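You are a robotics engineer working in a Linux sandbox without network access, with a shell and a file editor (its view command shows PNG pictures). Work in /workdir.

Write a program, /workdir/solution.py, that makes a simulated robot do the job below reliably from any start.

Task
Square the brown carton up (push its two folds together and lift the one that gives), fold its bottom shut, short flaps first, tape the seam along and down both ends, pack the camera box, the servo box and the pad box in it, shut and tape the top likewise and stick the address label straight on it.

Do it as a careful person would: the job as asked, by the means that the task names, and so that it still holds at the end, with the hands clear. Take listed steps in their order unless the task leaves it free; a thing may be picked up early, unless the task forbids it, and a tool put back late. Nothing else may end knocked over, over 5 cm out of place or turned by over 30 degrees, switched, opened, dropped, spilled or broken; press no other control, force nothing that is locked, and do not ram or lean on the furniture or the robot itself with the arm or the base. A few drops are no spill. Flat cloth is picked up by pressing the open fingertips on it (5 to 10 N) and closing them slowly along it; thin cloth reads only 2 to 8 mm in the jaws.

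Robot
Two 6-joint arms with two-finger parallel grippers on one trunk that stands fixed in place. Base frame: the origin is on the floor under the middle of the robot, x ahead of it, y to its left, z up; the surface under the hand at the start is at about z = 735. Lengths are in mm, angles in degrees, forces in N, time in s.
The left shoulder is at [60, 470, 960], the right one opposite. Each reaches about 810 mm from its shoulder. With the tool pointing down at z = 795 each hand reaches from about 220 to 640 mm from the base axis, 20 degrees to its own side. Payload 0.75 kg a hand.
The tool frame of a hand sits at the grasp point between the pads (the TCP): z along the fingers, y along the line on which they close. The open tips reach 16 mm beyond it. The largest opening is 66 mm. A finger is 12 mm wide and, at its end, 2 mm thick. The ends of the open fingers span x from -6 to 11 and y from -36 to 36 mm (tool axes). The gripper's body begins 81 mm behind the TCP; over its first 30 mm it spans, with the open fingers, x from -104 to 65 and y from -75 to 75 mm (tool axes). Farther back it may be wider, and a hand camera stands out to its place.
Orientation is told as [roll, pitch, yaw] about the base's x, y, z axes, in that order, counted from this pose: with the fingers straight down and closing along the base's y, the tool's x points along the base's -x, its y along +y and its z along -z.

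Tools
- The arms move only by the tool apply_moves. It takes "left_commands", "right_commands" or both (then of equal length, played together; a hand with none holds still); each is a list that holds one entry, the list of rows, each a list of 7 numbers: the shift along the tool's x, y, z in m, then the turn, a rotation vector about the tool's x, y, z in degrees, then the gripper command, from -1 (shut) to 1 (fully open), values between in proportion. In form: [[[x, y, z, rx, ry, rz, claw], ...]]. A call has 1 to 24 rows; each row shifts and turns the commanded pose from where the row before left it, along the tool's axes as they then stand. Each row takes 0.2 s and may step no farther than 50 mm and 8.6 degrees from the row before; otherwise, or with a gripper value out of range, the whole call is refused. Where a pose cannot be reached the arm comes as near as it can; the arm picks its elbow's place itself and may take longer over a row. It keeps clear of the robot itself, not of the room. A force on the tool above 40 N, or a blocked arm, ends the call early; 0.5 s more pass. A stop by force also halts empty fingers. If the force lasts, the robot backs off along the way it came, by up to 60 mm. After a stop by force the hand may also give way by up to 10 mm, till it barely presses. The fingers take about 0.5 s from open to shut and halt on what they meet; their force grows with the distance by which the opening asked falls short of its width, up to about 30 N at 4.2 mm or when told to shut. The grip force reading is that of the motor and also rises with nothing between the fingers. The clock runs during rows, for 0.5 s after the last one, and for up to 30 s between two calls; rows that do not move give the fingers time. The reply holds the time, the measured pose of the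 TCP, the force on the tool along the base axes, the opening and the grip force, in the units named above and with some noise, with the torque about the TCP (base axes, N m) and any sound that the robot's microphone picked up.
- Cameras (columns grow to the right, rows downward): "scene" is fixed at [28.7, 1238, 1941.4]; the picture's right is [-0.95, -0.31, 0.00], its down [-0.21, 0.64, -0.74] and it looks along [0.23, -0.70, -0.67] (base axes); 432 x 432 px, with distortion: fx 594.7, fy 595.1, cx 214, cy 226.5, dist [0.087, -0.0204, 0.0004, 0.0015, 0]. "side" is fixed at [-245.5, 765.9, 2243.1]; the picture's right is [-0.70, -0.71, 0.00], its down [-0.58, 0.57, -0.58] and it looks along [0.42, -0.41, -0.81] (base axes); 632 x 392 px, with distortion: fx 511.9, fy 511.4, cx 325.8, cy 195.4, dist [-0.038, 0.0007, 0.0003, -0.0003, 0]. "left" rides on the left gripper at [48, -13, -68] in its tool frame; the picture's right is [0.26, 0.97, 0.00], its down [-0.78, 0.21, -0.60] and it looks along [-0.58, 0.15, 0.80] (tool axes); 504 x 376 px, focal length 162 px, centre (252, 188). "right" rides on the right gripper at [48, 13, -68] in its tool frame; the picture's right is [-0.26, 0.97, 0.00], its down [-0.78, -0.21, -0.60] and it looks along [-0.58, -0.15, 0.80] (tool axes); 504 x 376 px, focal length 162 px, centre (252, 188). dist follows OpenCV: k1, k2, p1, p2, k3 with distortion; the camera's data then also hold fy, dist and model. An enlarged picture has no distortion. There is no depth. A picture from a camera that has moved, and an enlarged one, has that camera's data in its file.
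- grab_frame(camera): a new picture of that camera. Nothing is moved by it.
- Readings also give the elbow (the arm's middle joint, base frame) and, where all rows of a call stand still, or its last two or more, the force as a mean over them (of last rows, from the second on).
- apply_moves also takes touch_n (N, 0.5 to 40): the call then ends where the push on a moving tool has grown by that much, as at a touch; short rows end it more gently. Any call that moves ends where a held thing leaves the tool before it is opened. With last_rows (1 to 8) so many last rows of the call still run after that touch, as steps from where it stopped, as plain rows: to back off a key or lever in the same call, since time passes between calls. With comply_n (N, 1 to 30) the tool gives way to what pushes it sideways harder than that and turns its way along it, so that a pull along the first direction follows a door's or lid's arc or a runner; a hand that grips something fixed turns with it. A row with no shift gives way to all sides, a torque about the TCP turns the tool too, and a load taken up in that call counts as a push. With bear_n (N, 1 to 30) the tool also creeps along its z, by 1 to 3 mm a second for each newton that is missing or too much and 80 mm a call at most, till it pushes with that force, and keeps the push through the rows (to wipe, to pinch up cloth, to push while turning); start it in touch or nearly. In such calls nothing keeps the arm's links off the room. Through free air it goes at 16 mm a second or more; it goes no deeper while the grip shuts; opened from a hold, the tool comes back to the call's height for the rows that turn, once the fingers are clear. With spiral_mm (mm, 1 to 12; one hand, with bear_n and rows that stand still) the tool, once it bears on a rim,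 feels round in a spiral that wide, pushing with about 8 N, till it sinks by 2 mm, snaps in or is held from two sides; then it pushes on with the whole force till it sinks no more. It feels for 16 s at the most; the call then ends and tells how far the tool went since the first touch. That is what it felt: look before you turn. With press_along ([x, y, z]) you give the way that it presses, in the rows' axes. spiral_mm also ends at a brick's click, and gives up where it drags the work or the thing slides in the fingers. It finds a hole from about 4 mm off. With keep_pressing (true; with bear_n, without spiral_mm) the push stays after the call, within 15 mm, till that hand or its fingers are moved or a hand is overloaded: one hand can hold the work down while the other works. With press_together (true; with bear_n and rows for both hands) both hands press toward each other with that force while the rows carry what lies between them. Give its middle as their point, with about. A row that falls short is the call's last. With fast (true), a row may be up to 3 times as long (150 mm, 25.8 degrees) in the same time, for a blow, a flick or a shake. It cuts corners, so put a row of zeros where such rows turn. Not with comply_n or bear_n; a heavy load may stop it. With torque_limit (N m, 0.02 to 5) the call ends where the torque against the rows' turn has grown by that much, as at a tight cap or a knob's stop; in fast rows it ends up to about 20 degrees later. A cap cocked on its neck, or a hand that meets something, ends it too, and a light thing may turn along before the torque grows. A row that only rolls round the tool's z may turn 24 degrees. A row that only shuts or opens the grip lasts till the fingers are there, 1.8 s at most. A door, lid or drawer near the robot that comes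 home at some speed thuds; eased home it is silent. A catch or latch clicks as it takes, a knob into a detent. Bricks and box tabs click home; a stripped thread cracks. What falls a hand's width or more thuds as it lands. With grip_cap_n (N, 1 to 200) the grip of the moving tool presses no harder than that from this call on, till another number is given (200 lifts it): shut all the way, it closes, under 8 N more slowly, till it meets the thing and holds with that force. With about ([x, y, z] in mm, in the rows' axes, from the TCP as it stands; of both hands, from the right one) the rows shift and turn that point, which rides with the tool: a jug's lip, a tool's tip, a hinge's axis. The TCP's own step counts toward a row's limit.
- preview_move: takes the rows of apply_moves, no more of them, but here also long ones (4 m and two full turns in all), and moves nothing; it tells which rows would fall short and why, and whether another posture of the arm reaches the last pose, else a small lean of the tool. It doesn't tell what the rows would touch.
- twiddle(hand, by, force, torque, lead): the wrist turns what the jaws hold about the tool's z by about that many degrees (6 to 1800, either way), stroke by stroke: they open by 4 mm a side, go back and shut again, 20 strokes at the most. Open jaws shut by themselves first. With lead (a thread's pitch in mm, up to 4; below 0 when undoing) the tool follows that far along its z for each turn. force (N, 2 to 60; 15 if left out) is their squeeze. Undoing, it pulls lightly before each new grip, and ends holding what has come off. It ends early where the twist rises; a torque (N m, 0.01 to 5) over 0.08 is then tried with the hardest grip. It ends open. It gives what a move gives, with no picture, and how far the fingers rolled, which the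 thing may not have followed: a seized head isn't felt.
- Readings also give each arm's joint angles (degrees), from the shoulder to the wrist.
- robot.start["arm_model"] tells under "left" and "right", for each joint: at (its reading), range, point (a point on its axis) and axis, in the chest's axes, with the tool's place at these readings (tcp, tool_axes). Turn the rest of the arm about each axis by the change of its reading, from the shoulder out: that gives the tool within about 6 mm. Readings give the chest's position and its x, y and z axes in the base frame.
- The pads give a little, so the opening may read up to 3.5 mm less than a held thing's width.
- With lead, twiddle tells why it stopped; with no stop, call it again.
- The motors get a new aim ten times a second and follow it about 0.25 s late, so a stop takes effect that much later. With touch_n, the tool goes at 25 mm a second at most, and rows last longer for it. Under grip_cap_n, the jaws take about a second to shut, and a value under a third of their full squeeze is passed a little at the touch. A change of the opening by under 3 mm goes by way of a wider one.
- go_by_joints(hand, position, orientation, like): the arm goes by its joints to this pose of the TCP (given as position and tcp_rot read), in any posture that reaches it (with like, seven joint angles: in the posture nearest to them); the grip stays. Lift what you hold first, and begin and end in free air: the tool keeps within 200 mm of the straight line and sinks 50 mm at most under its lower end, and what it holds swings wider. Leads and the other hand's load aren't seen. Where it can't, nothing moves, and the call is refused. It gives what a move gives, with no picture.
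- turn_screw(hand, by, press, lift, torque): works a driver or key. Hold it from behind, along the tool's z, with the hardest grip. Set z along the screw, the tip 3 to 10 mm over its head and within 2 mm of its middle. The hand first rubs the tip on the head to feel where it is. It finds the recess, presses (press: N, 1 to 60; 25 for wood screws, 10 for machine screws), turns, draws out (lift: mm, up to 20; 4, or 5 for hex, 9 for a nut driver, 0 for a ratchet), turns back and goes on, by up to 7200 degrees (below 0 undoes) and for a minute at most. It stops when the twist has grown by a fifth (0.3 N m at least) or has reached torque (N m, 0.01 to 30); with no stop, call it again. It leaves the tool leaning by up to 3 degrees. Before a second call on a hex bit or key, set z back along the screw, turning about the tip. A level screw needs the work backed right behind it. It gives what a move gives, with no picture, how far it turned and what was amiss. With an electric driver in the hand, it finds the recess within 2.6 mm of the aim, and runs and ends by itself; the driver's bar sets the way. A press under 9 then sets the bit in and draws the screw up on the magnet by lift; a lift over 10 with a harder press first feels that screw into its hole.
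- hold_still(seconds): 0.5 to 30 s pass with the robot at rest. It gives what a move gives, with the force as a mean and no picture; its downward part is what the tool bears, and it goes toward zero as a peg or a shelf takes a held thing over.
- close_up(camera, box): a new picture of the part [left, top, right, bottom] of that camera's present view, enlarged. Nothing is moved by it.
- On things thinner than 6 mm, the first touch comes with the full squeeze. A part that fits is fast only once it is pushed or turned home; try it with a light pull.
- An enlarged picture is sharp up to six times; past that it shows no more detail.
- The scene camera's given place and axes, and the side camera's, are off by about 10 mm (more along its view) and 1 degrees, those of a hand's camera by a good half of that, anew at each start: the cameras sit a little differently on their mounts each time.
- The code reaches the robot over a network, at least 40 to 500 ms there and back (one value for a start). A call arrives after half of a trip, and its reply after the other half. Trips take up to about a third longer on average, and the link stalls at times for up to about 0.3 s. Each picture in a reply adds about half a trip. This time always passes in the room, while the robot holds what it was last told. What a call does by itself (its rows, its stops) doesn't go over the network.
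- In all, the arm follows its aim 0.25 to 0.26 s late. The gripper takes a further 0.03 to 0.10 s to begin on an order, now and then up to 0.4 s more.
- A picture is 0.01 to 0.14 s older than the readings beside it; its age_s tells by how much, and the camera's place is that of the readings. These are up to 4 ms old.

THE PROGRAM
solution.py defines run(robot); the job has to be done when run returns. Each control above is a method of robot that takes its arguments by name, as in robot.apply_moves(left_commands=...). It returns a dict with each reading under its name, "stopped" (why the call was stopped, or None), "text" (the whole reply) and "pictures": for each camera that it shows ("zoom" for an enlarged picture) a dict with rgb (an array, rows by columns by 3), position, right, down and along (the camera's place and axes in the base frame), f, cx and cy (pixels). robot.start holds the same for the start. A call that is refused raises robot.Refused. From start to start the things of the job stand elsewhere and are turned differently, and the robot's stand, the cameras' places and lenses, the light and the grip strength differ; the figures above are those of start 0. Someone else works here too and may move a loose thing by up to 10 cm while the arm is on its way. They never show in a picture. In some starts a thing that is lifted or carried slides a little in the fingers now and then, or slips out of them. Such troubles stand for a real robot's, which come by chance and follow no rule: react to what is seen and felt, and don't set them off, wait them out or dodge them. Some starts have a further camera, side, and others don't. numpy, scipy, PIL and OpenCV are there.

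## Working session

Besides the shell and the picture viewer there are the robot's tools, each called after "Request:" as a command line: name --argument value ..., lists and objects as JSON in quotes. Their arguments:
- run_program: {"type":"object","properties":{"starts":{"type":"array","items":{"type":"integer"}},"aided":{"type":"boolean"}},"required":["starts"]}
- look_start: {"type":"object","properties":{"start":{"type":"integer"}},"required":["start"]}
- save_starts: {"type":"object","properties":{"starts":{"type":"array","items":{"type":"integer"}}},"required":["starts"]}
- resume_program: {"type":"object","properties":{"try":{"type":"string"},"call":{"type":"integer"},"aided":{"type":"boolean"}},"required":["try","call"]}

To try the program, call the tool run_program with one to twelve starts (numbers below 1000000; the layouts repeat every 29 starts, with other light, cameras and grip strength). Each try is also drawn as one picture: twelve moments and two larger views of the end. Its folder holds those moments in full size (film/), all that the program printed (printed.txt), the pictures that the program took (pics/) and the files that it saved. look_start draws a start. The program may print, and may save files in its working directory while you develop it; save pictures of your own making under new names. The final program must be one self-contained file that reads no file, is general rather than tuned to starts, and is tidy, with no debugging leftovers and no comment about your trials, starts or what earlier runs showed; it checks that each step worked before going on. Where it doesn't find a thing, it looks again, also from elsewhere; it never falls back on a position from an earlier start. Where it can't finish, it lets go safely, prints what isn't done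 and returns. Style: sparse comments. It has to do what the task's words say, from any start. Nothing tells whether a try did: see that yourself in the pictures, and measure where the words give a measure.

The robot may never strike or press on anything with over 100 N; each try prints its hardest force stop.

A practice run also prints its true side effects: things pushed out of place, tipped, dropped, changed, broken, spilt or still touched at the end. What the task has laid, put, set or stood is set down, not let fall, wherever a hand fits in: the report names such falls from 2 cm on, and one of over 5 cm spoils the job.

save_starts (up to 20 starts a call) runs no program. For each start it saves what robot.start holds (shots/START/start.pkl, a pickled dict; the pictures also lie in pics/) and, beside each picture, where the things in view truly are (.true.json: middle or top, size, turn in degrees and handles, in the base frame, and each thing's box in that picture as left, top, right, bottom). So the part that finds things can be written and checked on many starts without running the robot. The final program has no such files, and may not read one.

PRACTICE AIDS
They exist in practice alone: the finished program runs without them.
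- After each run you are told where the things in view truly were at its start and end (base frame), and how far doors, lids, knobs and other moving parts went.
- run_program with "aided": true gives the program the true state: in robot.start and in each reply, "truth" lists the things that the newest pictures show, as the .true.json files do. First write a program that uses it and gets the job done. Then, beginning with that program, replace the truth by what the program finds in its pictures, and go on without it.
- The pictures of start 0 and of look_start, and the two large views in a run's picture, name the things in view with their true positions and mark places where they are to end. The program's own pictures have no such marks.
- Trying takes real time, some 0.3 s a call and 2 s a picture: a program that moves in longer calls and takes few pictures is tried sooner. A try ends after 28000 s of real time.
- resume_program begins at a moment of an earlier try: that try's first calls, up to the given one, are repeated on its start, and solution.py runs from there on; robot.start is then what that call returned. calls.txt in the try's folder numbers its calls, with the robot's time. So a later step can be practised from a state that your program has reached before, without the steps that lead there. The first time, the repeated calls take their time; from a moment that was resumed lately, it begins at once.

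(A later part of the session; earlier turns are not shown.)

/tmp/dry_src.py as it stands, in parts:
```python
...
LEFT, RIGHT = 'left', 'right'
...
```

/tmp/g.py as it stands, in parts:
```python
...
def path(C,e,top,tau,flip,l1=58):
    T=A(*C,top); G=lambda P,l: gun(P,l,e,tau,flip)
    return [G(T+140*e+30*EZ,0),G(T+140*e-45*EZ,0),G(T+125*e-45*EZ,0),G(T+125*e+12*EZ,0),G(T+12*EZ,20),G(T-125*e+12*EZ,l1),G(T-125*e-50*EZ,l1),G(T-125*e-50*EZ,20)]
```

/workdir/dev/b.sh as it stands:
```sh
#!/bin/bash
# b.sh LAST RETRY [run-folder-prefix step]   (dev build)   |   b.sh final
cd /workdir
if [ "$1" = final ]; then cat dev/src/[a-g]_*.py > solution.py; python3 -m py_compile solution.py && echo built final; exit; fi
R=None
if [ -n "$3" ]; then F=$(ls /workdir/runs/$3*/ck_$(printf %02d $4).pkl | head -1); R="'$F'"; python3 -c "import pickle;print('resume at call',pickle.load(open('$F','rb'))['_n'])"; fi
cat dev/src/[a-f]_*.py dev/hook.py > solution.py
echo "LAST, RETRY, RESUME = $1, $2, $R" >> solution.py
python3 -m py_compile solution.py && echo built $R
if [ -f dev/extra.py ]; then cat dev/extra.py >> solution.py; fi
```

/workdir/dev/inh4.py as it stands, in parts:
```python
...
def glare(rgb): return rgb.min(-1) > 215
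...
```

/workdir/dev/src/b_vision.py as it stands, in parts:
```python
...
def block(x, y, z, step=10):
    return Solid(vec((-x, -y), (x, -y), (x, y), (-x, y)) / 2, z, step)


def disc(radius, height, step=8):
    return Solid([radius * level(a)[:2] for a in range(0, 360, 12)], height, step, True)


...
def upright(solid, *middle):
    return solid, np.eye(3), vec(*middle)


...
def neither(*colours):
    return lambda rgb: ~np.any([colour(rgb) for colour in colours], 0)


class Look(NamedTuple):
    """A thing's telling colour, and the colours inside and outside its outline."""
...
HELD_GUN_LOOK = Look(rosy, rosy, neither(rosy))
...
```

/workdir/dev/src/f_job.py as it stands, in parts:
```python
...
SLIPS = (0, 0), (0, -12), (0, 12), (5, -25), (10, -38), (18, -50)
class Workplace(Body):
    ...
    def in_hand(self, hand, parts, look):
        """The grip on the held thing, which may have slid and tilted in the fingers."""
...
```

```bash
cd /workdir && cat dev/hook.py; cat dev/L; cat dev/inh5.py
```

```text
# ---- development wrapper ----
import pickle, traceback, time, json
from PIL import Image
np.set_printoptions(precision=1, suppress=True, linewidth=220)
def log(*a):
    with open('log.txt', 'a') as f: print(*a, file=f)
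def short(v):
    if isinstance(v, Frame): return '(%.0f %.0f %.1f)' % v[:3]
    if isinstance(v, np.ndarray): return str(v)
    return str(v)
STATE = dict(n=0, pics=0, T={})
_call = Body.call
def call(self, control, **kw):
    t = time.time()
    try: r = _call(self, control, **kw)
    except Trouble as e: log('   REFUSED', control, str(e)[:200]); raise
    STATE['n'] += 1
    for th in r.get('truth') or []: STATE['T'][th['name'].replace('brown carton ', '')] = dict(th, n=STATE['n'])
    if control in ('apply_moves', 'go_by_joints'):
        hands = [kw['hand']] if 'hand' in kw else [h for h in SIDE if h + '_commands' in kw]
        heard = re.findall(r'heard: (.*)', r['text']); s = ''
        for h in hands:
            p, g = self.pose(h), self.arms[h].goal
            s += ' %s %s e%s r%.1f F%s o%.1f' % (h[0], g.p.round().astype(int), p.p - g.p, norm(turn_between(p.R, g.R)), np.round(r[h + '_force']).astype(int), self.opening(h))
        log('  .', STATE['n'], '%.0fs' % r['time_s'], control[0], s, ('HEARD ' + ','.join(heard)) if heard else '', ('STOP ' + r['stopped'][:150]) if r['stopped'] else '', ('REACH ' + ' '.join(l for l in r['text'].split('\n') if 'reach' in l)[:160]) if 'reach' in r['text'] else '')
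    return r
Body.call = call
def truth(name):
    T = STATE['T']; t = T.get({'carton': 'brown carton', 'tape gun': 'red tape gun', 'label': 'address label'}.get(name, name))
    if not t or STATE['n'] - t['n'] > 6: return ''
    out = 'TRUE %s %s tilt %s' % (t['centre'], t['yaw'], t['tilt'])
    if name == 'carton':
        if t['tilt'] > 60 and 'left wall' in T:
            yaw = t['yaw']; sg = -1 if yaw > 45 else 1; f = Frame(*t['centre'][:2], yaw - 180 * (sg < 0)); th = T['left wall']['now']
            out = 'TRUE (%.0f %.0f %.0f) z%.0f' % (*f.at(sg * 76.75 * cos(th), 76.75 * sin(th))[:2], f.yaw, t['centre'][2])
        out += ' ' + ' '.join('%s%s=%.0f' % (k[0], k.split()[1][0].upper(), v['now']) for k, v in sorted(T.items()) if 'now' in v and 'punch' not in k and (abs(v['now']) > 2 and 'flap' in k or k == 'left wall') and STATE['n'] - v['n'] < 7)
    return out
_fit = fit
def fit(views, shape, look, guess, spread, *a):
    x, support = _fit(views, shape, look, guess, spread, *a)
    STATE.setdefault('fits', []).append((views, shape(x), look, support, x))
    if len(views) < 9: log('     fit', x, (support * 100).astype(int))
    else: log('     fit', x, (support * 100).astype(int), views[0].rig.values)
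    return x, support
def picture(tag):
    fits = STATE.pop('fits', [])
    if not fits: return
    views, parts, look, support, x = max([f for f in fits if f[0] is fits[-1][0]], key=lambda f: f[3].sum())
    ims = []
    for v in views[:4]:
        k = 480 / v.size[0]; im = cv2.resize(np.clip(v.rgb, 0, 255).astype('u1'), None, fx=k, fy=k, interpolation=cv2.INTER_AREA)
        v.place(np.zeros(6)); i, uv, n, z = v.outline(parts); ok = v.match(parts, look, 3)[0]
        for j, p in zip(i, uv): cv2.circle(im, tuple((((p + .5) * k - .5) * 16).astype(int).tolist()), 16, (0, 255, 0) if j in ok else (255, 0, 255), -1, cv2.LINE_AA, 4)
        ims.append(np.pad(im[:480], ((0, max(0, 480 - len(im))), (0, 0), (0, 0))))
    Image.fromarray(np.hstack(ims)).save('v%04d_%s.jpg' % (STATE['n'], tag.replace(' ', '_')), quality=85)
def traced(cls, method, show):
    f = getattr(cls, method)
    def g(self, *a, **k):
        try: out = f(self, *a, **k)
        except Trouble as e:
            log('   TROUBLE in', method, str(e)[:200]); picture(method + '_failed'); raise
        show(self, out, *a); return out
    setattr(cls, method, g)
traced(Workplace, 'find', lambda s, o, name, *a: (log('   find', name, short(o), truth(name)), picture(name)))
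traced(Workplace, 'locate', lambda s, o, *a: (log('   locate', short(o), np.array(s.flaps), truth('carton')), picture('carton')))
traced(Workplace, 'locate_lying', lambda s, o, *a: (log('   lying', short(o), '%.1f' % s.shear, truth('carton')), picture('lying')))
traced(Workplace, 'in_hand', lambda s, o, *a: (log('   in_hand', s.held[a[0]][0], 'sag %.1f' % sag(o), o.p, 'force', s.reply[a[0] + '_gripper_force'], [f[3].round(2).tolist() for f in STATE.get('fits', [])][-6:]), picture('inhand')))
traced(Job, 'label_on', lambda s, o, *a: (log('   label_on', o, truth('label')), picture('label')))
traced(Job, 'calibrate', lambda s, o: (log('   calibrated', short(s.places['carton']), truth('carton')), picture('cal')))
traced(Job, 'survey', lambda s, o: log('   plan', short(s.station), short(s.gun_rest), 'edge', s.bench.edge))
for _n in ('plan_flat', 'plan_box'):
    def _w(f, n):
        def g(*a):
            o = f(*a); log('   ' + n, a[1] if n == 'plan_box' else '', short(o)); return o
        return g
    globals()[_n] = _w(globals()[_n], _n)
_sc = strip_contrast
def strip_contrast(view, *a):
    o = _sc(view, *a); STATE.setdefault('sc', []).append(int(o * 1000)); return o
traced(Job, 'is_taped', lambda s, o: log('   is_taped', o, np.reshape(STATE.pop('sc', [0] * 5), (5, -1)).tolist()))
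traced(Job, 'is_bottom_up', lambda s, o: log('   is_bottom_up', o, np.reshape(STATE.pop('sc', [0] * 5), (5, -1)).tolist()))
traced(Workplace, 'come_to_carton', lambda s, o, *a: (log('   come_to', short(s.carton), STATE['fits'][-1][4] if STATE.get('fits') else '', STATE['fits'][-1][3].round(2).tolist() if STATE.get('fits') else ''), picture('come')))
_ip = Job.is_packed
def is_packed(self, name):
    rim = self.carton; v = self.view(LEFT); floor = vec(*[rim.at(*at, FLOOR + 32 - rim.z) for at in product(range(-100, 101, 5), range(-65, 66, 5))])
    log('   packed shares', name, {k: round(float(KINDS[k].look.colour(v.colours(floor)).mean()), 3) for k in BOXES}); Image.fromarray(v.rgb.astype('u1')).save('v%04d_packed.jpg' % STATE['n'])
    view, self.view = self.view, lambda hand: v
    try: return _ip(self, name)
    finally: del self.view
Job.is_packed = is_packed
import os
def slow(n, cams=(), point=None, radius=200):
    """split moves into n-row calls, with pictures"""
    send = Body.send
    def g(self, tracks):
        for i in range(0, max(map(len, tracks.values())), n):
            send(self, {h: t[i:i + n] for h, t in tracks.items()})
            ims = []
            for c in cams:
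                if c in SIDE: ims.append(self.view(c).rgb)
            if any(c not in SIDE for c in cams): ims += [v.rgb for v in self.look(point if point is not None else self.pose(list(tracks)[-1]).p, radius, ()) if v.camera in cams]
            if ims:
                Image.fromarray(np.hstack([cv2.resize(np.clip(im, 0, 255).astype('u1'), (int(im.shape[1] * 376 / im.shape[0]), 376)) for im in ims])).save('s%04d.jpg' % STATE['n'], quality=85)
                log('      ', truth('carton'))
    Body.send = g
    return lambda: setattr(Body, 'send', send)
def run(robot):
    job = Job(robot); first = 0
    if RESUME:
        ck = pickle.load(open(RESUME, 'rb')); first = ck.pop('_i'); STATE['n'] = ck.pop('_n')
        job.rig.slots, job.rig.spread, job.rig.values = ck.pop('_rig')
        job.fixed = []
        for d in ck.pop('_fixed'): v = View.__new__(View); vars(v).update(d, rig=job.rig); job.fixed.append(v)
        for h, d in ck.pop('_arms').items(): d['command'] = Pose(*d['command']); vars(job.arms[h]).update(d)
        b = ck.pop('_bench'); job.bench.field, job.bench.edge = b[:2]; job.bench.bulk = {}
        for k, parts in b[2].items():
            job.bench.bulk[k] = []
            for d, R, t in parts: s = Solid.__new__(Solid); vars(s).update(d); job.bench.bulk[k].append((s, R, t))
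        un = lambda v: Frame(*v[1:]) if isinstance(v, tuple) and len(v) and isinstance(v[0], str) and v[0] == 'F' else {k: un(x) for k, x in v.items()} if isinstance(v, dict) else v
        vars(job).update(un(ck))
        job.held = {h: (n, Grip(*g) if isinstance(g, tuple) else g) for h, (n, g) in job.held.items()}
    steps = job.steps()
    for i, (name, step, *args) in list(enumerate(steps))[first:LAST + 1]:
        log('===== %d %s, call %d, %.0fs, cpu %.0f' % (i, name, STATE['n'], job.reply['time_s'], time.process_time()))
        def logged(*a):
            try: return step(*a)
            except Trouble as e: log('   TROUBLE', str(e)[:200], [f'{f.name}:{f.lineno}' for f in traceback.extract_tb(e.__traceback__)][1:4]); picture('trouble'); raise
        try: job.attempt(logged, *args) if RETRY else logged(*args)
        except Trouble: log('===== FAILED', name); return
        except Exception: log('===== CRASH', traceback.format_exc()); return
        picture('end%d' % i)
        pk = lambda v: ('F', *map(float, v)) if isinstance(v, Frame) else {k: pk(x) for k, x in v.items()} if isinstance(v, dict) else v
        ck = pk({k: v for k, v in vars(job).items() if k not in ('robot', 'reply', 'rig', 'fixed', 'arms', 'bench', 'carton_views')})
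        ck['held'] = {h: (n, tuple(g) if isinstance(g, Grip) else g) for h, (n, g) in job.held.items()}
        ck.update(_i=i + 1, _n=STATE['n'], _rig=(job.rig.slots, job.rig.spread, job.rig.values), _fixed=[{k: x for k, x in vars(v).items() if k != 'rig'} for v in job.fixed],
                  _arms={h: {k: tuple(x) if k == 'command' else x for k, x in vars(a).items() if k != 'rig'} for h, a in job.arms.items()},
                  _bench=(job.bench.field.astype('f4'), job.bench.edge, {k: [(vars(s), R, t) for s, R, t in p] for k, p in job.bench.bulk.items()}))
        pickle.dump(ck, open('ck_%02d.pkl' % (i + 1), 'wb'))
    log('===== END call %d, %.0fs' % (STATE['n'], job.reply['time_s']))
#!/bin/bash
# L run [from-step] [-a]: log without moves
case $1 in *start*) G=$1;; *) G="$1*";; esac
for f in /workdir/runs/$G/log.txt; do echo "## $f" | sed 's,/workdir/runs/,,'
awk -v s="${2:-0}" -v e="${3:-99}" '/^===== [0-9]/{on=($2>=s && $2<=e)} on' $f | if [ "$4" = a ]; then cat; else grep -v '^     fit' | awk '!/^  \./ || /STOP|REACH/'; fi | cut -c1-${W:-230}
done
exec(open('/workdir/dev/inh4.py').read().split("if __name__ == '__main__':\n    fs")[0])
ROLL = upright(disc(55, 50, 6), 38, 10.5, 0)
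HL = Look(rosy, rosy, neither(rosy, glare))
def est(v, tool, parts, look, tw):
    shape = lambda x: placed(placed(parts, *G0.slid(*x)), tool.R, tool.p)
    x, s = max([fit([v], shape, look, (a + 3, -3, p, 0), (6, 3, 6, tw), (12, 8, 4, 2, 1)) for a, p in SLIPS], key=lambda o: o[1][0])
    return x, s[0], shape(x)
V = [(GUN_RED, HELD_GUN_LOOK, 3), (HANDLE + [GUN_RED[2]], HL, 1), (HANDLE + [ROLL], WL, 1)]
if __name__ == '__main__':
    from multiprocessing import Pool
    def one(f):
        v, tool = ld(f)
        return f[-29:-10] + ' ' + ' | '.join('%5.1f %5.1f %5.1f %4.1f %2d' % (*x, s * 100) for x, s, _ in (est(v, tool, *a) for a in V))
    fs = [f for f in HELD if any(k in f for k in sys.argv[1:])]
    for f in fs: print(one(f))
```

```bash
cd /workdir && cat dev/inh4.py | head -40; cat dev/inh3.py | head -40; time python3 dev/inh5.py 101_ 093_ 099_ 2>&1 | cut -c1-130
```

```text
exec(open('/workdir/dev/inh3.py').read().split("if __name__ == '__main__':\n    ims")[0])
SLIPS = (0, 0), (0, -12), (0, 12), (5, -25), (10, -38), (18, -50)
def glare(rgb): return rgb.min(-1) > 215
warm = either(brown, rosy)
WL = Look(warm, warm, neither(warm, glare))
HANDLE = [upright(block(129, 20.5, 28, 14), -87, -17, -1.4), upright(block(2, 20.6, 1, 1.7), -150.6, -17, 12.2)]
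if __name__ == '__main__':
    fs = [f for f in HELD if '101_' in f][:2] + [f for f in HELD if '093_start6' in f][1:8:2] + [f for f in HELD if '093_start8' in f][1:8:2] + [f for f in HELD if '093_start10' in f][1:8:2] + [f for f in HELD if '093_start9' in f][1:6:2] + [f for f in HELD if '096_start15' in f][:4]+ [f for f in HELD if '099_' in f][:3]
    for f in fs:
        v, tool = ld(f)
        shape = lambda x, parts=GUN_RED: placed(placed(parts, *G0.slid(*x)), tool.R, tool.p)
        x, s = max([fit([v], shape, HELD_GUN_LOOK, (a, 0, p, 0), (6, 3, 6, 1), (12, 8, 4, 2, 1)) for a, p in SLIPS], key=lambda o: o[1][0])
        base = disc(53, 50, 5)
        def roll(y):
            d = Solid.__new__(Solid); vars(d).update(vars(base)); k = vec(y[0] / 53, y[0] / 53, 1); d.points = base.points * k; d.corners = base.corners * k
            return shape(x, [upright(d, y[1], y[2], y[3])])
        y, t = fit([v], roll, WL, (53, 38, 10.5, 0), (3, .3, .3, 3), (6, 4, 2, 1))
        print(f[-32:], x, s.round(2), y, (t * 100).round())
import sys
exec(open('/workdir/dev/inh.py').read().split("if __name__")[0])
def overlay(v, parts, look):
    im = cv2.resize(v.rgb.astype('u1'), None, fx=1.2, fy=1.2, interpolation=cv2.INTER_CUBIC); i, uv, n, z = v.outline(parts); ok, edge, _ = v.match(parts, look, 1.5)
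    for j, p in zip(i, uv): cv2.circle(im, tuple((((p + .5) * 1.2 - .5) * 16).astype(int).tolist()), 24, (0, 255, 0) if j in ok else (255, 0, 255), -1, cv2.LINE_AA, 4)
    return im[:, :420]
def mont(ims, cols=4):
    ims = ims + [0 * ims[0]] * (-len(ims) % cols); Image.fromarray(np.vstack([np.hstack(ims[i:i + cols]) for i in range(0, len(ims), cols)])).save('/tmp/m.png')
G0 = Grip(GUN_IN_HAND, -GUN_IN_HAND @ vec(-35, -16.5, 0))
HELD = pickle.load(open('/tmp/held.pkl', 'rb'))
def ld(f): return load(f.split('/')[3], f)
def warm(rgb):
    r, g, b = np.moveaxis(rgb, -1, 0)
    return r - b > .2 * r + 4
WL = Look(warm, warm, neither(warm))
if __name__ == '__main__':
    ims = []
    fs = [f for f in HELD if '101_' in f][:5:2] + [f for f in HELD if '093_start6' in f][1:4] + [f for f in HELD if '093_start8' in f][1:3] + [f for f in HELD if '093_start10' in f][1:3] + [f for f in HELD if '093_start9' in f][1:3]
    for f in fs:
        v, tool = ld(f)
        shape = lambda x, parts=GUN_RED: placed(placed(parts, *G0.slid(*x)), tool.R, tool.p)
        x, s = max([fit([v], shape, HELD_GUN_LOOK, (4, -2, p, 0), (6, 3, 6, 1), (12, 8, 4, 2, 1)) for p in (0, -12)], key=lambda o: o[1][0])
        print(f[-32:], x, s.round(2))
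        ims.append(overlay(v, shape(x, GUN_RED[:2] + [upright(disc(53, 58, 5), 38, 10.5, 0)]), WL))
    mont(ims)
93_start10/pics/114   2.0  -1.2  -1.4  1.0 80 |   2.0  -1.1  -1.4  0.9 80 |  -0.1  -1.7  -6.3  1.2 54
93_start10/pics/362   1.9  -1.1  -9.6  1.4 83 |   2.1  -0.5 -10.0  0.4 81 |   2.5  -0.3 -10.2  0.5 87
93_start10/pics/363   2.2  -0.5 -10.1  0.4 84 |   2.1  -0.4 -10.1  0.4 82 |   2.5  -0.3 -10.2  0.5 87
93_start10/pics/367   1.9  -0.3  -9.9  0.7 80 |   1.9  -0.2  -9.9  0.6 75 |   2.2   0.1 -10.0  0.8 81
93_start10/pics/370   2.5   1.3  -8.5 -0.1 71 |   2.2  -0.2  -9.9 -0.1 63 |   2.3  -0.0 -10.1  0.6 69
93_start10/pics/373   2.2  -0.2  -9.9  0.0 73 |   2.2   0.0 -10.0 -0.2 73 |   2.7  -0.1 -10.0  0.1 67
93_start10/pics/376   2.2  -0.1 -10.0 -0.1 82 |   2.4   0.1 -10.1 -0.6 79 |   2.5  -0.0 -10.1  0.1 69
93_start10/pics/379   2.0   0.3 -10.2 -0.3 78 |   2.0   0.4 -10.3 -0.4 79 |   2.5  -0.1 -10.1 -0.1 71
93_start10/pics/381   1.8  -0.4 -10.1  0.6 84 |   2.0  -0.4 -10.1  0.3 79 |   2.3  -0.3 -10.2  0.6 87
93_start10/pics/387   2.0  -0.4 -10.0  0.5 89 |   2.0  -0.3 -10.0  0.3 84 |   2.2  -0.1 -10.2  0.6 86
93_start10/pics/393   4.3  -0.7 -10.7 -0.2 83 |   4.6  -0.7 -10.8 -0.8 74 |   4.9  -0.5 -10.9 -0.6 75
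93_start10/pics/405   4.2  -0.3 -10.5  0.1 91 |   4.2  -0.2 -10.4  0.1 87 |   4.2  -0.3 -10.5  0.3 79
93_start10/pics/421   8.7   1.0 -20.8  0.0 95 |   8.8   1.0 -20.8 -0.1 92 |   9.5  -1.8 -19.1  0.4 71
93_start10/pics/650   0.5  -0.2  -1.7  0.5 80 |   0.4   0.2  -1.9  0.1 76 |   1.4   0.1  -2.0  0.1 78
93_start10/pics/651   0.5  -0.1  -1.8  0.4 84 |   0.4   0.1  -1.9  0.1 78 |   1.3   0.1  -2.0  0.1 77
93_start10/pics/656   0.5   0.2  -1.6  0.4 87 |   0.3   0.5  -1.8  0.2 84 |   1.0   0.5  -1.9  0.3 91
93_start10/pics/662   3.3  -0.2  -2.4 -0.2 74 |   3.3  -0.2  -2.4 -0.3 77 |   4.0   0.1  -2.6 -0.4 85
93_start10/pics/674   3.2  -0.4  -2.1  0.4 79 |   3.2  -0.4  -2.1  0.4 73 |   3.4  -0.0  -2.4  0.4 77
93_start10/pics/688   6.5   0.9  -5.7  0.4 90 |   6.5   1.0  -5.7  0.3 88 |   8.6  -2.0  -4.4  0.7 69
093_start5/pics/357  16.7   1.9 -49.4 -2.2 88 |  16.5   2.2 -49.0 -2.0 90 |  13.6   2.0 -47.2 -0.4 86
093_start5/pics/358  16.6   2.1 -49.0 -2.1 90 |  16.5   2.1 -48.9 -2.0 90 |  13.9   1.8 -47.3 -0.5 88
093_start5/pics/361  10.3  -1.4 -22.5 -1.1 75 |  10.4  -1.0 -21.4 -1.0 80 |   8.4  -0.1 -23.3 -0.8 75
093_start5/pics/364   8.2  -4.3 -14.5 -0.0 71 |   8.2  -4.2 -14.5 -0.1 64 |   7.0  -0.9 -17.1 -0.6 66
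093_start5/pics/367   6.8  -2.8  -8.8 -0.7 68 |   8.0  -4.0  -7.6 -0.7 51 |   5.9  -3.4 -12.2 -0.8 72
093_start5/pics/370   4.5  -2.6  -0.4 -0.8 70 |   3.6  -4.8  -2.8 -0.7 53 |   4.8  -1.3   1.1 -0.8 68
093_start5/pics/372   5.6  -5.2   6.6  4.2 74 |   3.2  -4.2  -2.5 -1.1 70 |   3.3  -3.6  -2.8 -0.8 67
093_start5/pics/378   3.3  -4.9  -2.0 -0.6 90 |   3.3  -4.6  -2.2 -0.9 83 |   2.9  -3.2  -2.9 -0.8 81
093_start5/pics/392  26.2   5.3 -54.8 -0.3 87 |  26.2   5.4 -54.7 -0.3 87 |  23.9   9.0 -51.4 -0.0 72
093_start5/pics/432   7.5  -0.6 -11.3  3.3 76 |   7.7   0.1 -22.0 -1.0 79 |   6.5  -0.5 -24.5 -0.8 83
093_start5/pics/435   6.5  -3.1   0.5  4.6 64 |   5.4  -1.3 -12.5 -0.8 56 |   3.7   0.1 -14.4 -0.8 67
093_start5/pics/438   4.9  -3.9  -7.1 -0.5 71 |   5.2  -3.4  -7.0 -0.7 54 |   2.6  -0.2  -9.7 -0.7 70
093_start5/pics/440   7.9  -5.0  -3.0  2.8 83 |   7.5  -4.6 -10.0 -0.6 73 |   7.5  -2.9 -10.9 -0.7 68
093_start5/pics/445   7.5  -4.9  -9.7 -0.4 87 |   7.5  -4.9  -9.2 -0.3 88 |   7.6  -3.0 -10.7 -0.6 84
093_start5/pics/452  10.8  -4.9  -3.1  3.0 78 |  11.0  -4.4 -11.2 -1.2 79 |  11.3  -3.1 -11.9 -1.1 69
093_start5/pics/460  21.4   7.0 -52.6 -2.1 95 |  20.8   4.4 -53.3 -1.1 95 |  18.9   5.4 -51.7 -0.4 60
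093_start5/pics/496   6.3   2.9 -23.5 -1.0 80 |   6.3   1.6 -25.5 -1.1 85 |   5.1   2.3 -25.8 -0.8 83
093_start5/pics/499   6.0   2.5 -21.4 -1.3 86 |   6.1   2.7 -21.1 -1.3 83 |   4.1   2.7 -22.3 -0.7 86
093_start5/pics/502   3.4   0.6  -6.4 -0.3 64 |   3.7   1.3  -5.7 -0.5 56 |   2.0   2.4  -8.2 -0.8 67
093_start5/pics/504   4.0  -2.0  -0.9  3.1 78 |   2.5  -0.4  -9.5 -1.0 75 |   2.6   0.4  -9.9 -0.8 77
093_start5/pics/509   2.6  -1.8  -8.4 -0.3 92 |   2.5  -1.7  -8.6 -0.4 86 |   2.5   0.6  -9.6 -0.6 87
093_start5/pics/516   6.8  -2.5  -0.3  3.2 81 |   5.7  -0.8  -9.3 -1.3 75 |   5.9   0.3  -9.9 -1.2 82
093_start6/pics/125  -0.3  -0.2  -0.4  0.1 87 |  -0.3  -0.3  -0.2  0.2 81 |   0.7   0.3  -0.7  0.2 67
093_start6/pics/345   0.7  -2.3   0.2  1.7 80 |  -0.3  -2.5  -2.9  1.2 63 |   0.7  -1.8  -3.4  1.3 70
093_start6/pics/346  -0.2  -2.7  -2.8  1.3 80 |  -0.1  -2.6  -2.9  1.1 66 |   0.1  -1.3  -3.6  1.0 70
093_start6/pics/351   0.2  -3.0  -2.7  0.6 95 |   0.2  -2.7  -2.5  0.5 91 |   0.9  -1.5  -3.5  0.4 87
093_start6/pics/358   2.8  -3.2  -4.3  1.1 81 |   3.1  -2.3  -4.8  0.7 62 |   3.9  -2.8  -4.5  0.5 66
093_start6/pics/370   2.8  -3.7  -3.2  0.1 76 |   2.7  -3.8  -3.3  0.1 65 |   3.4  -1.6  -4.5 -0.2 68
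093_start6/pics/387   5.1  -3.6 -10.8 -0.0 91 |   5.1  -3.5 -10.8 -0.1 85 |   5.7  -3.0 -11.1 -0.3 73
093_start6/pics/636   0.1  -1.0  -7.5  1.0 90 |   0.2  -0.9  -7.5  0.7 70 |   0.5   1.5  -8.9 -0.6 74
093_start6/pics/637   0.2  -1.0  -7.5  1.0 87 |   0.2  -0.9  -7.5  0.8 69 |   0.5   1.5  -8.9 -0.7 75
093_start6/pics/642   0.3  -1.2  -7.3  0.5 93 |   0.5  -1.6  -6.3  0.5 87 |   0.5   1.5  -8.8 -0.6 85
093_start6/pics/648   2.0  -2.6  -7.0  1.0 85 |   2.0  -2.8  -6.8  1.1 76 |   3.2   0.0  -8.4 -0.3 75
093_start6/pics/660   2.2  -1.3  -6.4 -0.1 86 |   2.1  -1.6  -6.0  0.1 75 |   2.6   1.1  -7.5 -0.0 64
093_start6/pics/675   4.5  -1.0  -8.9  0.4 92 |   4.4  -1.6  -8.6  0.5 87 |   5.4   0.5  -9.8  0.3 73
093_start8/pics/377   1.0  -2.4  -4.6  2.0 88 |   0.9  -0.9  -5.4  0.3 84 |   1.5  -1.1  -5.4  0.6 79
093_start8/pics/378   1.0  -2.6  -4.5  2.1 88 |   0.9  -1.1  -5.3  0.4 83 |   1.5  -1.2  -5.4  0.6 81
093_start8/pics/384   1.1  -1.9  -4.9  1.0 89 |   1.1  -1.5  -5.1  0.6 83 |   1.7  -1.2  -5.3  0.5 84
093_start8/pics/390   3.4  -2.8  -5.7  1.5 85 |   3.6  -1.1  -6.7 -0.5 80 |   4.2  -1.3  -6.6 -0.1 76
093_start8/pics/402   3.2  -0.9  -6.2  0.1 92 |   3.2  -0.9  -6.2  0.1 85 |   3.6  -1.2  -6.0  0.5 87
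093_start8/pics/694   0.1  -3.7  -4.1  2.0 84 |  -0.1  -2.0  -5.0  0.1 74 |   0.3  -2.1  -5.1  0.4 75
093_start8/pics/695  -0.2  -3.0  -4.5  1.6 90 |  -0.1  -2.0  -5.0  0.2 81 |   0.4  -2.1  -5.1  0.4 77
093_start8/pics/700   0.1  -2.7  -4.6  0.7 90 |  -0.0  -2.1  -4.9  0.1 84 |   0.6  -2.3  -5.0  0.3 87
093_start8/pics/706   2.9  -3.8  -6.0  1.4 88 |   3.1  -2.1  -7.0 -0.5 85 |   3.4  -2.3  -7.0 -0.1 82
093_start8/pics/718   2.9  -2.2  -6.6  0.1 90 |   3.0  -2.2  -6.6  0.1 80 |   3.3  -2.4  -6.5  0.4 80
093_start8/pics/733   6.3  -1.1 -12.5  0.1 94 |   6.0  -4.3 -10.5  0.3 86 |   5.6  -1.7 -12.0  0.2 75
093_start9/pics/118  -0.5   1.1  -2.5 -0.3 93 |  -0.5   1.2  -2.6 -0.4 88 |  -0.0   1.0  -2.5 -0.1 73
093_start9/pics/409   0.7   2.3   0.3  1.9 78 |  -0.9   0.3  -4.9 -0.3 73 |  -0.2   0.0  -4.9  0.1 70
093_start9/pics/410   0.5   2.8   0.2  1.8 79 |  -0.8   0.3  -4.9 -0.3 75 |  -0.1  -0.0  -4.9  0.0 70
093_start9/pics/415  -0.7   0.0  -4.7 -0.0 89 |  -1.1   0.8  -5.1 -0.4 81 |  -0.1  -0.0  -4.8  0.1 74
093_start9/pics/422   2.8  -2.3  -4.8  1.4 84 |   2.2   0.1  -6.1 -0.9 78 |   2.6   0.0  -6.1 -0.6 75
093_start9/pics/434   1.1   0.4  -3.4 -0.0 86 |   1.2   0.5  -3.4 -0.5 76 |   1.2   0.5  -3.4  0.2 83
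093_start9/pics/451  13.3   3.3 -37.3 -1.0 100 |  13.3   3.5 -37.1 -0.9 100 |  12.9   2.9 -36.2 -0.2 62
099_start5/pics/356  17.3   2.1 -49.4 -2.2 90 |  17.1   2.2 -49.2 -2.1 90 |  14.2   2.1 -47.3 -0.5 88
099_start5/pics/357  17.2   2.0 -49.0 -2.1 90 |  17.0   2.1 -49.0 -2.0 90 |  14.2   2.0 -47.2 -0.5 88
099_start5/pics/360  10.8  -1.3 -21.6 -0.9 78 |  10.8  -1.3 -21.7 -0.9 80 |  10.3  -3.0 -25.2 -0.6 74
099_start5/pics/363   9.2  -3.5 -15.8 -0.7 70 |   9.0  -3.5 -15.9 -0.6 63 |   8.1  -2.4 -18.7 -0.6 77
099_start5/pics/366   8.0  -4.4  -6.8 -0.7 60 |   7.9  -4.2  -6.6 -0.8 51 |   5.5  -1.5  -8.9 -0.7 67
099_start5/pics/368   6.6  -6.1  -2.5  3.1 76 |   5.9  -5.3  -9.8 -0.7 71 |   5.9  -3.8 -10.6 -0.8 69
099_start5/pics/374   5.9  -5.4  -9.4 -0.3 82 |   5.9  -5.4  -9.4 -0.4 77 |   6.0  -3.9 -10.3 -0.6 86
099_start5/pics/377   5.9  -5.5  -9.2 -0.3 89 |   6.0  -5.5  -9.1 -0.3 86 |   6.0  -3.7 -10.1 -0.5 85
099_start5/pics/380   6.3  -6.3  -9.2 -2.3 82 |   6.3  -6.4  -9.1 -2.3 78 |   6.5  -4.2 -10.3 -2.6 82
099_start5/pics/383   6.6  -7.5  -8.5 -5.1 81 |   6.3  -8.5  -7.8 -4.2 78 |   7.1  -5.4  -9.6 -4.6 75
099_start5/pics/386   7.9  -6.4   1.4 -4.5 77 |   7.8  -7.4   1.5 -4.1 67 |   6.6  -2.6  -1.2 -4.0 63
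099_start5/pics/389   8.3  -6.5   3.7 -6.2 65 |   8.4  -7.7   4.9 -5.1 64 |   6.8  -3.0   1.6 -4.9 52
099_start5/pics/392   8.0  -7.6   8.6 -5.9 69 |   8.6  -7.5  11.4 -3.3 40 |   8.6  -5.5   5.1 -2.8 30
099_start5/pics/395   8.0  -8.1  10.5 -6.3 64 |   8.6  -8.1  13.6 -3.4 36 |   8.0  -3.9  11.1 -2.7 36
099_start5/pics/398   8.0  -8.3  10.6 -6.4 68 |   8.7  -7.8  13.4 -3.5 40 |   8.0  -4.0  11.1 -2.9 31
099_start5/pics/402  15.6  -4.8 -11.8 -2.0 92 |  15.7  -4.6 -11.9 -2.2 87 |  15.7  -3.8 -12.4 -2.0 66
099_start5/pics/404  15.7  -4.7 -11.8 -1.5 92 |  15.8  -4.6 -11.9 -1.7 87 |  15.8  -3.9 -12.3 -1.5 70
099_start5/pics/407  14.5  -5.9  -3.5  3.1 65 |  15.9  -4.5 -12.0 -1.4 79 |  12.1  -5.2 -11.3 -0.9 50
099_start5/pics/410  14.9  -5.4  -4.4  1.4 57 |  15.4  -6.2 -11.0 -2.4 78 |  10.6  -4.9 -11.3 -1.7 48
099_start5/pics/413  18.0  -3.8 -12.6 -5.4 63 |  14.7  -8.2  -9.8 -4.4 76 |  12.4  -3.2 -12.5 -3.7 44
099_start5/pics/416  13.1  -4.9 -11.6 -5.6 52 |  -7.0  -6.6   3.4 -1.6 31 |   8.7  -4.7   0.9 -1.7 28
099_start5/pics/419  -2.5  -6.6   2.3 -5.5 48 |  -5.3  -6.5   6.3 -2.5 30 |  10.5  -8.1   6.0 -2.8 30
099_start5/pics/422  -3.5  -6.2   5.7 -6.2 46 |  -2.5  -7.0  10.4 -2.4 25 |  10.5  -9.0   9.7 -2.7 24
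099_start5/pics/425  12.4 -10.5   8.1 -6.5 60 |  -7.5  -5.4  13.2 -2.4 25 |  10.8  -7.8  11.9 -2.0 28
099_start5/pics/429  -5.0  -5.9   8.0 -7.2 46 |  -4.6  -6.1  13.1 -2.6 25 |  10.1  -6.1  11.0 -1.8 20
099_start5/pics/432  -2.3  -8.8 -10.5  1.9 61 |  22.1  -4.2 -14.8 -0.9 63 |  12.8  -6.0 -13.1  0.2 54
099_start5/pics/434  -1.5  -8.6 -10.7  1.9 63 |   4.3  -8.3 -11.2  1.0 56 |   9.8  -6.5 -12.6  0.9 53
099_start5/pics/437  20.7  -4.4 -14.6 -0.7 78 |  21.4  -4.6 -14.5 -0.7 70 |  15.9  -6.3 -13.1 -0.6 52
099_start5/pics/440  -3.9  -9.9  -8.6 -5.2 65 |  -5.1 -10.3  -8.3 -5.0 62 |  -6.1 -10.4  -8.2 -5.0 51
099_start5/pics/443  -1.1  -9.0  -2.4 -5.5 56 |   5.7  -6.2  -8.9 -5.1 34 |  -3.7  -8.7   1.2 -2.8 32
099_start5/pics/446  -2.2  -8.4   1.0 -6.1 50 |  -3.4  -7.6   5.8 -2.3 25 |  -2.5  -7.6   3.5 -3.9 28
099_start5/pics/449  -3.5  -8.8   3.8 -6.7 44 |  -5.4  -7.6   9.6 -1.7 24 |  -5.1  -7.8   9.8 -1.6 26
099_start5/pics/452  -2.5  -8.6   4.7 -7.6 48 |  -5.8  -7.8  11.6 -1.6 21 |  -4.4  -8.2  12.2 -1.1 23
099_start5/pics/456  -3.7  -8.4   6.8 -7.9 22 |  -6.3  -7.8  13.4 -1.7 23 |  -6.0  -7.7  13.5 -1.6 23
099_start5/pics/459  -2.3  -8.9   6.3 -8.4 38 |  -6.5  -7.6  13.2 -1.9 23 |  -5.8  -7.8  13.5 -1.6 23
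099_start5/pics/462  -5.3 -10.8  -5.9 -5.2 61 |  -5.1 -11.0  -5.8 -5.1 64 |  -2.0 -10.9  -6.1 -5.2 54
099_start5/pics/464   3.4 -10.0  -7.4 -5.2 64 |   2.0 -11.1  -6.6 -4.7 67 |  -2.7 -11.5  -6.0 -4.5 52
101_start5/pics/375   6.0  -5.3  -9.4 -0.4 87 |   6.0  -5.1  -9.5 -0.5 83 |   6.0  -3.9 -10.5 -0.7 82
101_start5/pics/377   6.0  -5.6  -9.1 -0.3 91 |   6.0  -5.5  -9.0 -0.3 88 |   6.1  -3.8 -10.5 -0.6 83
101_start5/pics/383   8.4  -7.0   7.1 -5.6 70 |   8.2  -7.8   5.8 -5.1 62 |   7.8  -4.6   2.8 -4.8 47
101_start5/pics/387  13.2  -5.3 -11.4 -2.2 92 |  13.3  -5.3 -11.4 -2.3 87 |  13.6  -3.9 -12.3 -2.2 69
101_start5/pics/391  12.7  -5.7  -3.9  2.6 68 |  13.5  -5.0 -11.5 -1.5 83 |  13.8  -4.3 -12.1 -1.4 66
101_start5/pics/395  12.6  -6.4  -3.4  3.3 81 |  13.6  -4.9 -11.9 -1.3 79 |  14.0  -4.2 -12.4 -1.1 60
101_start5/pics/398  12.7  -6.1  -3.6  3.2 80 |  13.6  -5.0 -11.9 -1.3 75 |  13.9  -4.0 -12.5 -1.1 60
101_start5/pics/400  12.7  -6.0  -4.5  2.8 81 |  14.0  -4.5 -12.0 -1.0 72 |  13.8  -3.9 -12.3 -1.0 57
101_start5/pics/404  12.8  -5.6  -4.7  3.3 80 |  13.4  -5.1 -11.5 -0.2 73 |  13.7  -3.8 -12.2 -0.2 62
101_start5/pics/409  12.9  -5.3  -6.1  2.9 83 |  13.5  -5.0 -11.8 -0.0 73 |  13.7  -3.9 -12.5 -0.0 67
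101_start5/pics/413  12.9  -5.3  -7.0  2.5 78 |  13.6  -4.8 -11.8 -0.0 77 |  13.6  -4.0 -12.5 -0.1 68
101_start5/pics/417  13.6  -4.5 -12.0  0.9 84 |  13.4  -5.0 -11.1  0.3 75 |  13.6  -3.7 -12.5 -0.1 73
101_start5/pics/421  13.4  -4.5 -12.1  0.7 84 |  13.6  -4.7 -11.9 -0.4 77 |  13.6  -3.5 -12.6 -0.3 73
101_start5/pics/425  13.4  -4.9 -11.8  0.3 84 |  13.5  -4.7 -11.9 -0.7 77 |  13.6  -3.7 -12.5 -0.6 73
101_start5/pics/429  12.9  -5.3 -10.3 -0.2 66 |  12.6  -5.7 -10.0 -0.6 68 |  13.0  -4.1 -10.9 -1.6 60
real	0m23.165s
user	0m22.593s
sys	0m0.600s
```

```bash
cd /workdir && rm dev/extra.py && python3 - <<'EOF'
import sys; sys.path.insert(0,'dev'); from sub import sub
sub('b', """GUN_RED = [upright(block(129, 20.5, 28, 14), -87, -17, -1.4), upright(block(4, 20.6, 28.1, 3), -149.6, -17, -1.4),
           upright(disc(38.3, 3, 4), 38, 10.5, 23.4)]
GUN_BODY = [GUN_RED[0], upright(disc(53, 58, 12), 38, 10.5, 0), upright(block(75, 45, 56, 12), 116.5, -40, 0)]
""", """GUN_HANDLE = [upright(block(129, 20.5, 28, 14), -87, -17, -1.4), upright(block(2, 20.6, 1, 1.7), -150.6, -17, 12.2)]
GUN_HUB, GUN_REEL = upright(disc(38.3, 3, 4), 38, 10.5, 23.4), upright(disc(55, 50, 6), 38, 10.5, 0)
GUN_RED = [GUN_HANDLE[0], upright(block(4, 20.6, 28.1, 3), -149.6, -17, -1.4), GUN_HUB]
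GUN_BODY = [GUN_HANDLE[0], upright(disc(53, 58, 12), 38, 10.5, 0), upright(block(75, 45, 56, 12), 116.5, -40, 0)]
""")
sub('b', """def either(*colours):""", """def glare(rgb):
    return rgb.min(-1) > 215


def either(*colours):""")
sub('b', """HELD_GUN_LOOK = Look(rosy, rosy, neither(rosy))
""", """HELD_GUN = [(GUN_HANDLE + [part], Look(colour, colour, neither(colour, glare)))
            for part, colour in ((GUN_HUB, rosy), (GUN_REEL, either(rosy, brown)))]
""")
sub('f', '''    def in_hand(self, hand, parts, look):
        """The grip on the held thing, which may have slid and tilted in the fingers."""''', '''    def in_hand(self, hand, *models):
        """The grip on the held thing, which may have slid and tilted in the fingers; a model is a shape and its look."""''')
sub('f', """(6, 3, 6, 3), (12, 8, 4, 2, 1)) for along, pitch in SLIPS]""", """(6, 3, 6, 1), (12, 8, 4, 2, 1))
                for (parts, look), (along, pitch) in product(models, SLIPS)]""")
sub('f', "self.in_hand(RIGHT, GUN_RED, HELD_GUN_LOOK)", "self.in_hand(RIGHT, *HELD_GUN)")
sub('f', "self.in_hand(LEFT, parts, look._replace(outside=neither(look.inside, black)))", "self.in_hand(LEFT, (parts, look._replace(outside=neither(look.inside, black))))")
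EOF
sed -i "s/for f in STATE.get('fits', \[\])\]\[-6:\]/for f in STATE.get('fits', [])][-12:]/" dev/hook.py
dev/b.sh 20 1
```

```text
built None
```

```bash
cd /workdir && W=210 dev/L 093_start9 15 15 a | grep -v "^     fit" | head -70; ls runs/093_start9/v05* runs/093_start9/v06*
```

```text
## 093_start9/log.txt
===== 15 fold the short top flaps, call 561, 711s, cpu 22
  . 562 713s a  l [ 330  320 1040] e[0.3 0.2 1. ] r0.6 F[4 0 1] o0.0   
  . 563 715s g  l [313 241 964] e[0.5 0.2 0.6] r0.3 F[-4  2 -1] o0.0   
  . 564 717s g  l [265  98 944] e[0.2 0.2 0.4] r0.1 F[-2  4  0] o0.0   
  . 565 718s a  r [ 330 -320 1040] e[-3.9 -0.3  2.9] r0.7 F[1 1 0] o0.0   
  . 566 721s g  r [531 -79 944] e[-1.2 -0.1 -1.4] r0.4 F[-7 -5 -1] o0.0   
   come_to (403 17 -32.5) [401.9  18.3 -32.5] [0.33, 0.73, 0.23, 0.78]
  . 571 724s a  l [296  79 841] e[ 0.1  0.4 -0.7] r0.2 F[-2  5  0] o0.0 r [522 -71 904] e[-1.   0.1 -1.2] r0.3 F[-6 -5 -1] o0.0   
  . 572 727s a  r [468 -33 850] e[ 20.8 -13.8  14.1] r2.9 F[  2 -11   9] o0.0   
  . 573 729s a  l [276  92 909] e[-1.1  0.   0.7] r0.3 F[ 0  0 -2] o0.0 r [522 -72 919] e[ 1.7 -0.4 -1.1] r0.3 F[-7 -5 -1] o0.0   
  . 574 731s a  l [276  92 904] e[-0.8 -0.6 -0.7] r0.2 F[ 1 -1  2] o0.0 r [502 -57 841] e[ 0.3  0.6 -2.9] r0.3 F[-2 -2  0] o0.0   
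  . 575 734s a  l [331  57 850] e[ 3.4 -3.2  9.9] r1.5 F[ 1 -4 10] o0.0   
  . 576 736s a  l [276  92 919] e[ 0.6 -1.2  1.2] r0.2 F[ 2 -4 -1] o0.0 r [522 -72 909] e[-0.4  0.5  2.8] r0.3 F[ 0  0 -2] o0.0   
  . 577 739s a  l [331  57 850] e[2.5 0.4 2.8] r0.4 F[-1 -1  5] o0.0 r [468 -33 850] e[ 8.7 -3.8  7. ] r1.5 F[-2 -9  4] o0.0   
  . 578 741s a  l [313  68 808] e[ 3.  -0.3  2.3] r0.5 F[ 3 -1  4] o0.0 r [486 -45 808] e[-0.3  7.8 24.3] r2.1 F[ 1  3 15] o0.0   
  . 580 752s a  l [320  64 945] e[-1.7  0.1  0.5] r0.1 F[ 0  0 -2] o0.0 r [478 -42 945] e[ 0.8 -1.   3.5] r0.4 F[ 0  0 -2] o0.0   
  . 581 753s g  l [347 223 983] e[-0.3  0.4  0.6] r0.2 F[ 4 -2  0] o0.0   
  . 582 755s g  l [ 330  320 1040] e[-0.6  0.   0.6] r0.2 F[ 4 -1  0] o0.0   
  . 583 757s a  l [ 330  320 1040] e[-1.2  0.   1.6] r0.3 F[4 0 0] o66.1   
  . 584 759s g  r [ 330 -320 1040] e[ 0.3 -0.4  0.7] r0.2 F[ 4 -1  1] o0.0   
  . 585 761s a  r [ 330 -320 1040] e[-0.1 -0.4  0.5] r0.7 F[2 1 0] o66.0   
   locate (378 31 -36.1) [-48.1  11.1 -47.1  85.6] TRUE (371 31 -36) z787 bB=90 bT=-49 fB=90 fT=-50 lB=90 lT=11 lW=89 rB=90 rT=82
   TROUBLE a short flap still stands ['fold_short_flaps:1619']
  . 590 763s a  l [ 329  339 1101] e[ 0.4 -0.6 -1. ] r0.3 F[ 0 -2 -3] o66.1   
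  . 591 764s g  l [ 330  320 1040] e[ 0.3 -0.   1.6] r0.2 F[0 0 1] o66.1   
  . 592 766s a  r [ 329 -339 1101] e[ 0.1 -0.5  1.3] r0.3 F[ 1  0 -1] o66.0   
  . 593 767s g  r [ 330 -320 1040] e[0.3 0.2 0.9] r0.1 F[1 0 2] o66.0   
   locate (377 31 -36.1) [-48.4  10.7 -47.4  85.8] TRUE (371 31 -36) z787 bB=90 bT=-49 fT=-50 lT=11 rB=90 rT=82
  . 598 770s a  l [ 330  320 1040] e[-0.3 -0.4 -0.4] r0.2 F[0 0 1] o44.1   
  . 599 771s g  l [429 204 923] e[-0.4  0.1  0.1] r0.4 F[1 0 3] o44.1   
   come_to (377 31 -36.1) [378.   32.2 -36.4] [0.65, 0.59, 0.22, 0.76]
  . 604 773s a  l [399 162 876] e[ 0.2  1.  -0.5] r0.4 F[ 1 -1  2] o44.1   
  . 605 775s a  l [399 162 876] e[-0.   0.8 -0.9] r0.3 F[2 1 5] o2.3   
  . 606 777s a  l [434 145 877] e[-0.9  1.1 -1.9] r0.2 F[-5  2  2] o2.3   
  . 607 779s a  l [434 145 877] e[-0.2 -0.1 -0.9] r0.3 F[-3  2  1] o40.2   
  . 608 780s a  l [464 185 923] e[-1.5  0.8 -0.2] r0.3 F[-1  0 -3] o40.2   
  . 609 781s g  l [ 330  320 1040] e[-0.4 -0.4  1.2] r0.3 F[4 0 1] o40.2   
  . 610 783s a  l [ 330  320 1040] e[-1.6  0.3  0.7] r0.3 F[ 3 -1  0] o65.9   
   locate (410 15 -37.0) [-49.1  10.8 -45.7  84.3] TRUE (403 16 -36) z787 bB=90 bT=-47 fB=90 fT=-50 lB=90 lT=11 lW=89 rB=90 rT=82
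  . 615 785s a  l [ 330  320 1040] e[-1.9  0.4  0.5] r0.4 F[3 0 0] o0.0   
  . 616 787s g  l [319 244 965] e[0.4 0.3 0.4] r0.1 F[-4  2  0] o0.0   
  . 617 788s g  l [280 107 944] e[0.6 0.3 0.2] r0.2 F[-2  3  0] o0.0   
  . 618 790s a  r [ 330 -320 1040] e[-0.6  1.3 -2. ] r0.3 F[-1 -1  1] o0.0   
  . 619 793s g  r [531 -90 944] e[-1.   0.2 -1.1] r0.5 F[-6 -5  0] o0.0   
   come_to (410 15 -37.0) [410.1  15.1 -36.9] [0.31, 0.73, 0.26, 0.78]
  . 624 796s a  l [308  85 841] e[0.2 0.4 0.1] r0.5 F[-3  4  0] o0.0 r [523 -82 904] e[ 0.5 -0.3 -0.3] r0.2 F[0 0 0] o0.0   
  . 625 799s a  r [472 -40 850] e[ 20.1 -15.4  12. ] r2.9 F[  7 -10  11] o0.0   
  . 626 801s a  l [289 100 909] e[-1.5 -0.8  0.6] r0.2 F[ 0  0 -2] o0.0 r [522 -82 919] e[ 3.9 -0.2  0.5] r0.3 F[-7 -5 -1] o0.0   
  . 627 803s a  l [289 100 904] e[-1.3 -2.1  0.2] r0.1 F[0 0 2] o0.0 r [504 -66 841] e[0.1 1.1 2.8] r0.4 F[-4 -3  0] o0.0   
  . 628 806s a  l [342  60 850] e[1.1 0.1 0.7] r0.2 F[ 0 -1  3] o0.0   
  . 629 808s a  l [289 100 919] e[ 1.3 -1.   0.8] r0.2 F[ 2 -4  0] o0.0 r [522 -82 909] e[0.9 0.5 3.6] r0.4 F[ 0  1 -2] o0.0   
  . 630 811s a  l [342  60 850] e[2.3 0.9 0.3] r0.3 F[ 1 -1  3] o0.0 r [472 -40 850] e[ 3.8 -3.4  3.2] r0.7 F[ 0 -4  3] o0.0   
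  . 631 813s a  l [325  73 808] e[ 2.3 -1.2  2.3] r0.5 F[ 1 -1  3] o0.0 r [488 -53 808] e[-1.  10.1 21.8] r2.7 F[-10  -6  16] o0.0   
  . 633 824s a  l [331  68 945] e[-0.9 -1.4  1.6] r0.2 F[ 0  0 -4] o0.0 r [481 -49 945] e[ 1.3 -1.1  4.2] r0.3 F[ 0  0 -2] o0.0   
  . 634 825s g  l [352 226 984] e[-0.3  0.6  0.8] r0.4 F[ 4 -2 -1] o0.0   
  . 635 827s g  l [ 330  320 1040] e[-1.  -0.2  1.1] r0.2 F[4 0 0] o0.0   
  . 636 829s a  l [ 330  320 1040] e[-1.9 -0.2  1.8] r0.5 F[2 0 0] o66.1   
  . 637 831s g  r [ 330 -320 1040] e[ 0.4 -0.2  0.9] r0.5 F[4 0 0] o0.0   
  . 638 833s a  r [ 330 -320 1040] e[-0.1 -0.7  0.4] r0.5 F[4 0 1] o66.4   
   locate (384 33 -39.1) [-49.1  13.3 -45.6  85.7] TRUE (377 34 -38) z787 bB=90 bT=-47 fB=90 fT=-49 lB=90 lT=13 lW=89 rB=90 rT=82
   TROUBLE a short flap still stands ['fold_short_flaps:1619']
  . 643 836s a  l [ 329  339 1101] e[-1. -0.  1.] r0.4 F[ 1 -2 -3] o66.1   
  . 644 836s g  l [ 330  320 1040] e[ 0.2 -0.1  1.2] r0.3 F[1 0 2] o66.1   
  . 645 838s a  r [ 329 -339 1101] e[-0.2  0.4  1.4] r0.5 F[ 1  0 -2] o66.4   
  . 646 839s g  r [ 330 -320 1040] e[-0.3  0.2  0.7] r0.1 F[0 0 1] o66.4   
   locate (384 33 -39.1) [-48.3  13.1 -45.5  85.8] TRUE (377 34 -38) z787 bB=90 bT=-47 fT=-49 lT=13 lW=89 rB=90 rT=82
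  . 651 842s a  l [ 330  320 1040] e[-0.5 -0.8 -0.5] r0.1 F[-1  1  2] o44.0   
  . 652 843s g  l [443 201 926] e[ 0.2 -0.2  1.1] r0.2 F[-4  3  2] o44.0   
   come_to (384 33 -39.1) [384.5  33.6 -39.1] [0.66, 0.57, 0.23, 0.81]
runs/093_start9/v0502_servo_box.jpg
runs/093_start9/v0508_servo_box.jpg
runs/093_start9/v0515_inhand.jpg
runs/093_start9/v0520_packed.jpg
runs/093_start9/v0526_carton.jpg
runs/093_start9/v0529_pad_box.jpg
runs/093_start9/v0534_pad_box.jpg
runs/093_start9/v0542_pad_box.jpg
runs/093_start9/v0547_pad_box.jpg
runs/093_start9/v0554_inhand.jpg
runs/093_start9/v0559_packed.jpg
runs/093_start9/v0570_come.jpg
runs/093_start9/v0589_carton.jpg
runs/093_start9/v0597_carton.jpg
runs/093_start9/v0603_come.jpg
runs/093_start9/v0614_carton.jpg
runs/093_start9/v0623_come.jpg
runs/093_start9/v0642_carton.jpg
runs/093_start9/v0650_carton.jpg
runs/093_start9/v0656_come.jpg
runs/093_start9/v0667_carton.jpg
runs/093_start9/v0676_come.jpg
runs/093_start9/v0695_carton.jpg
```

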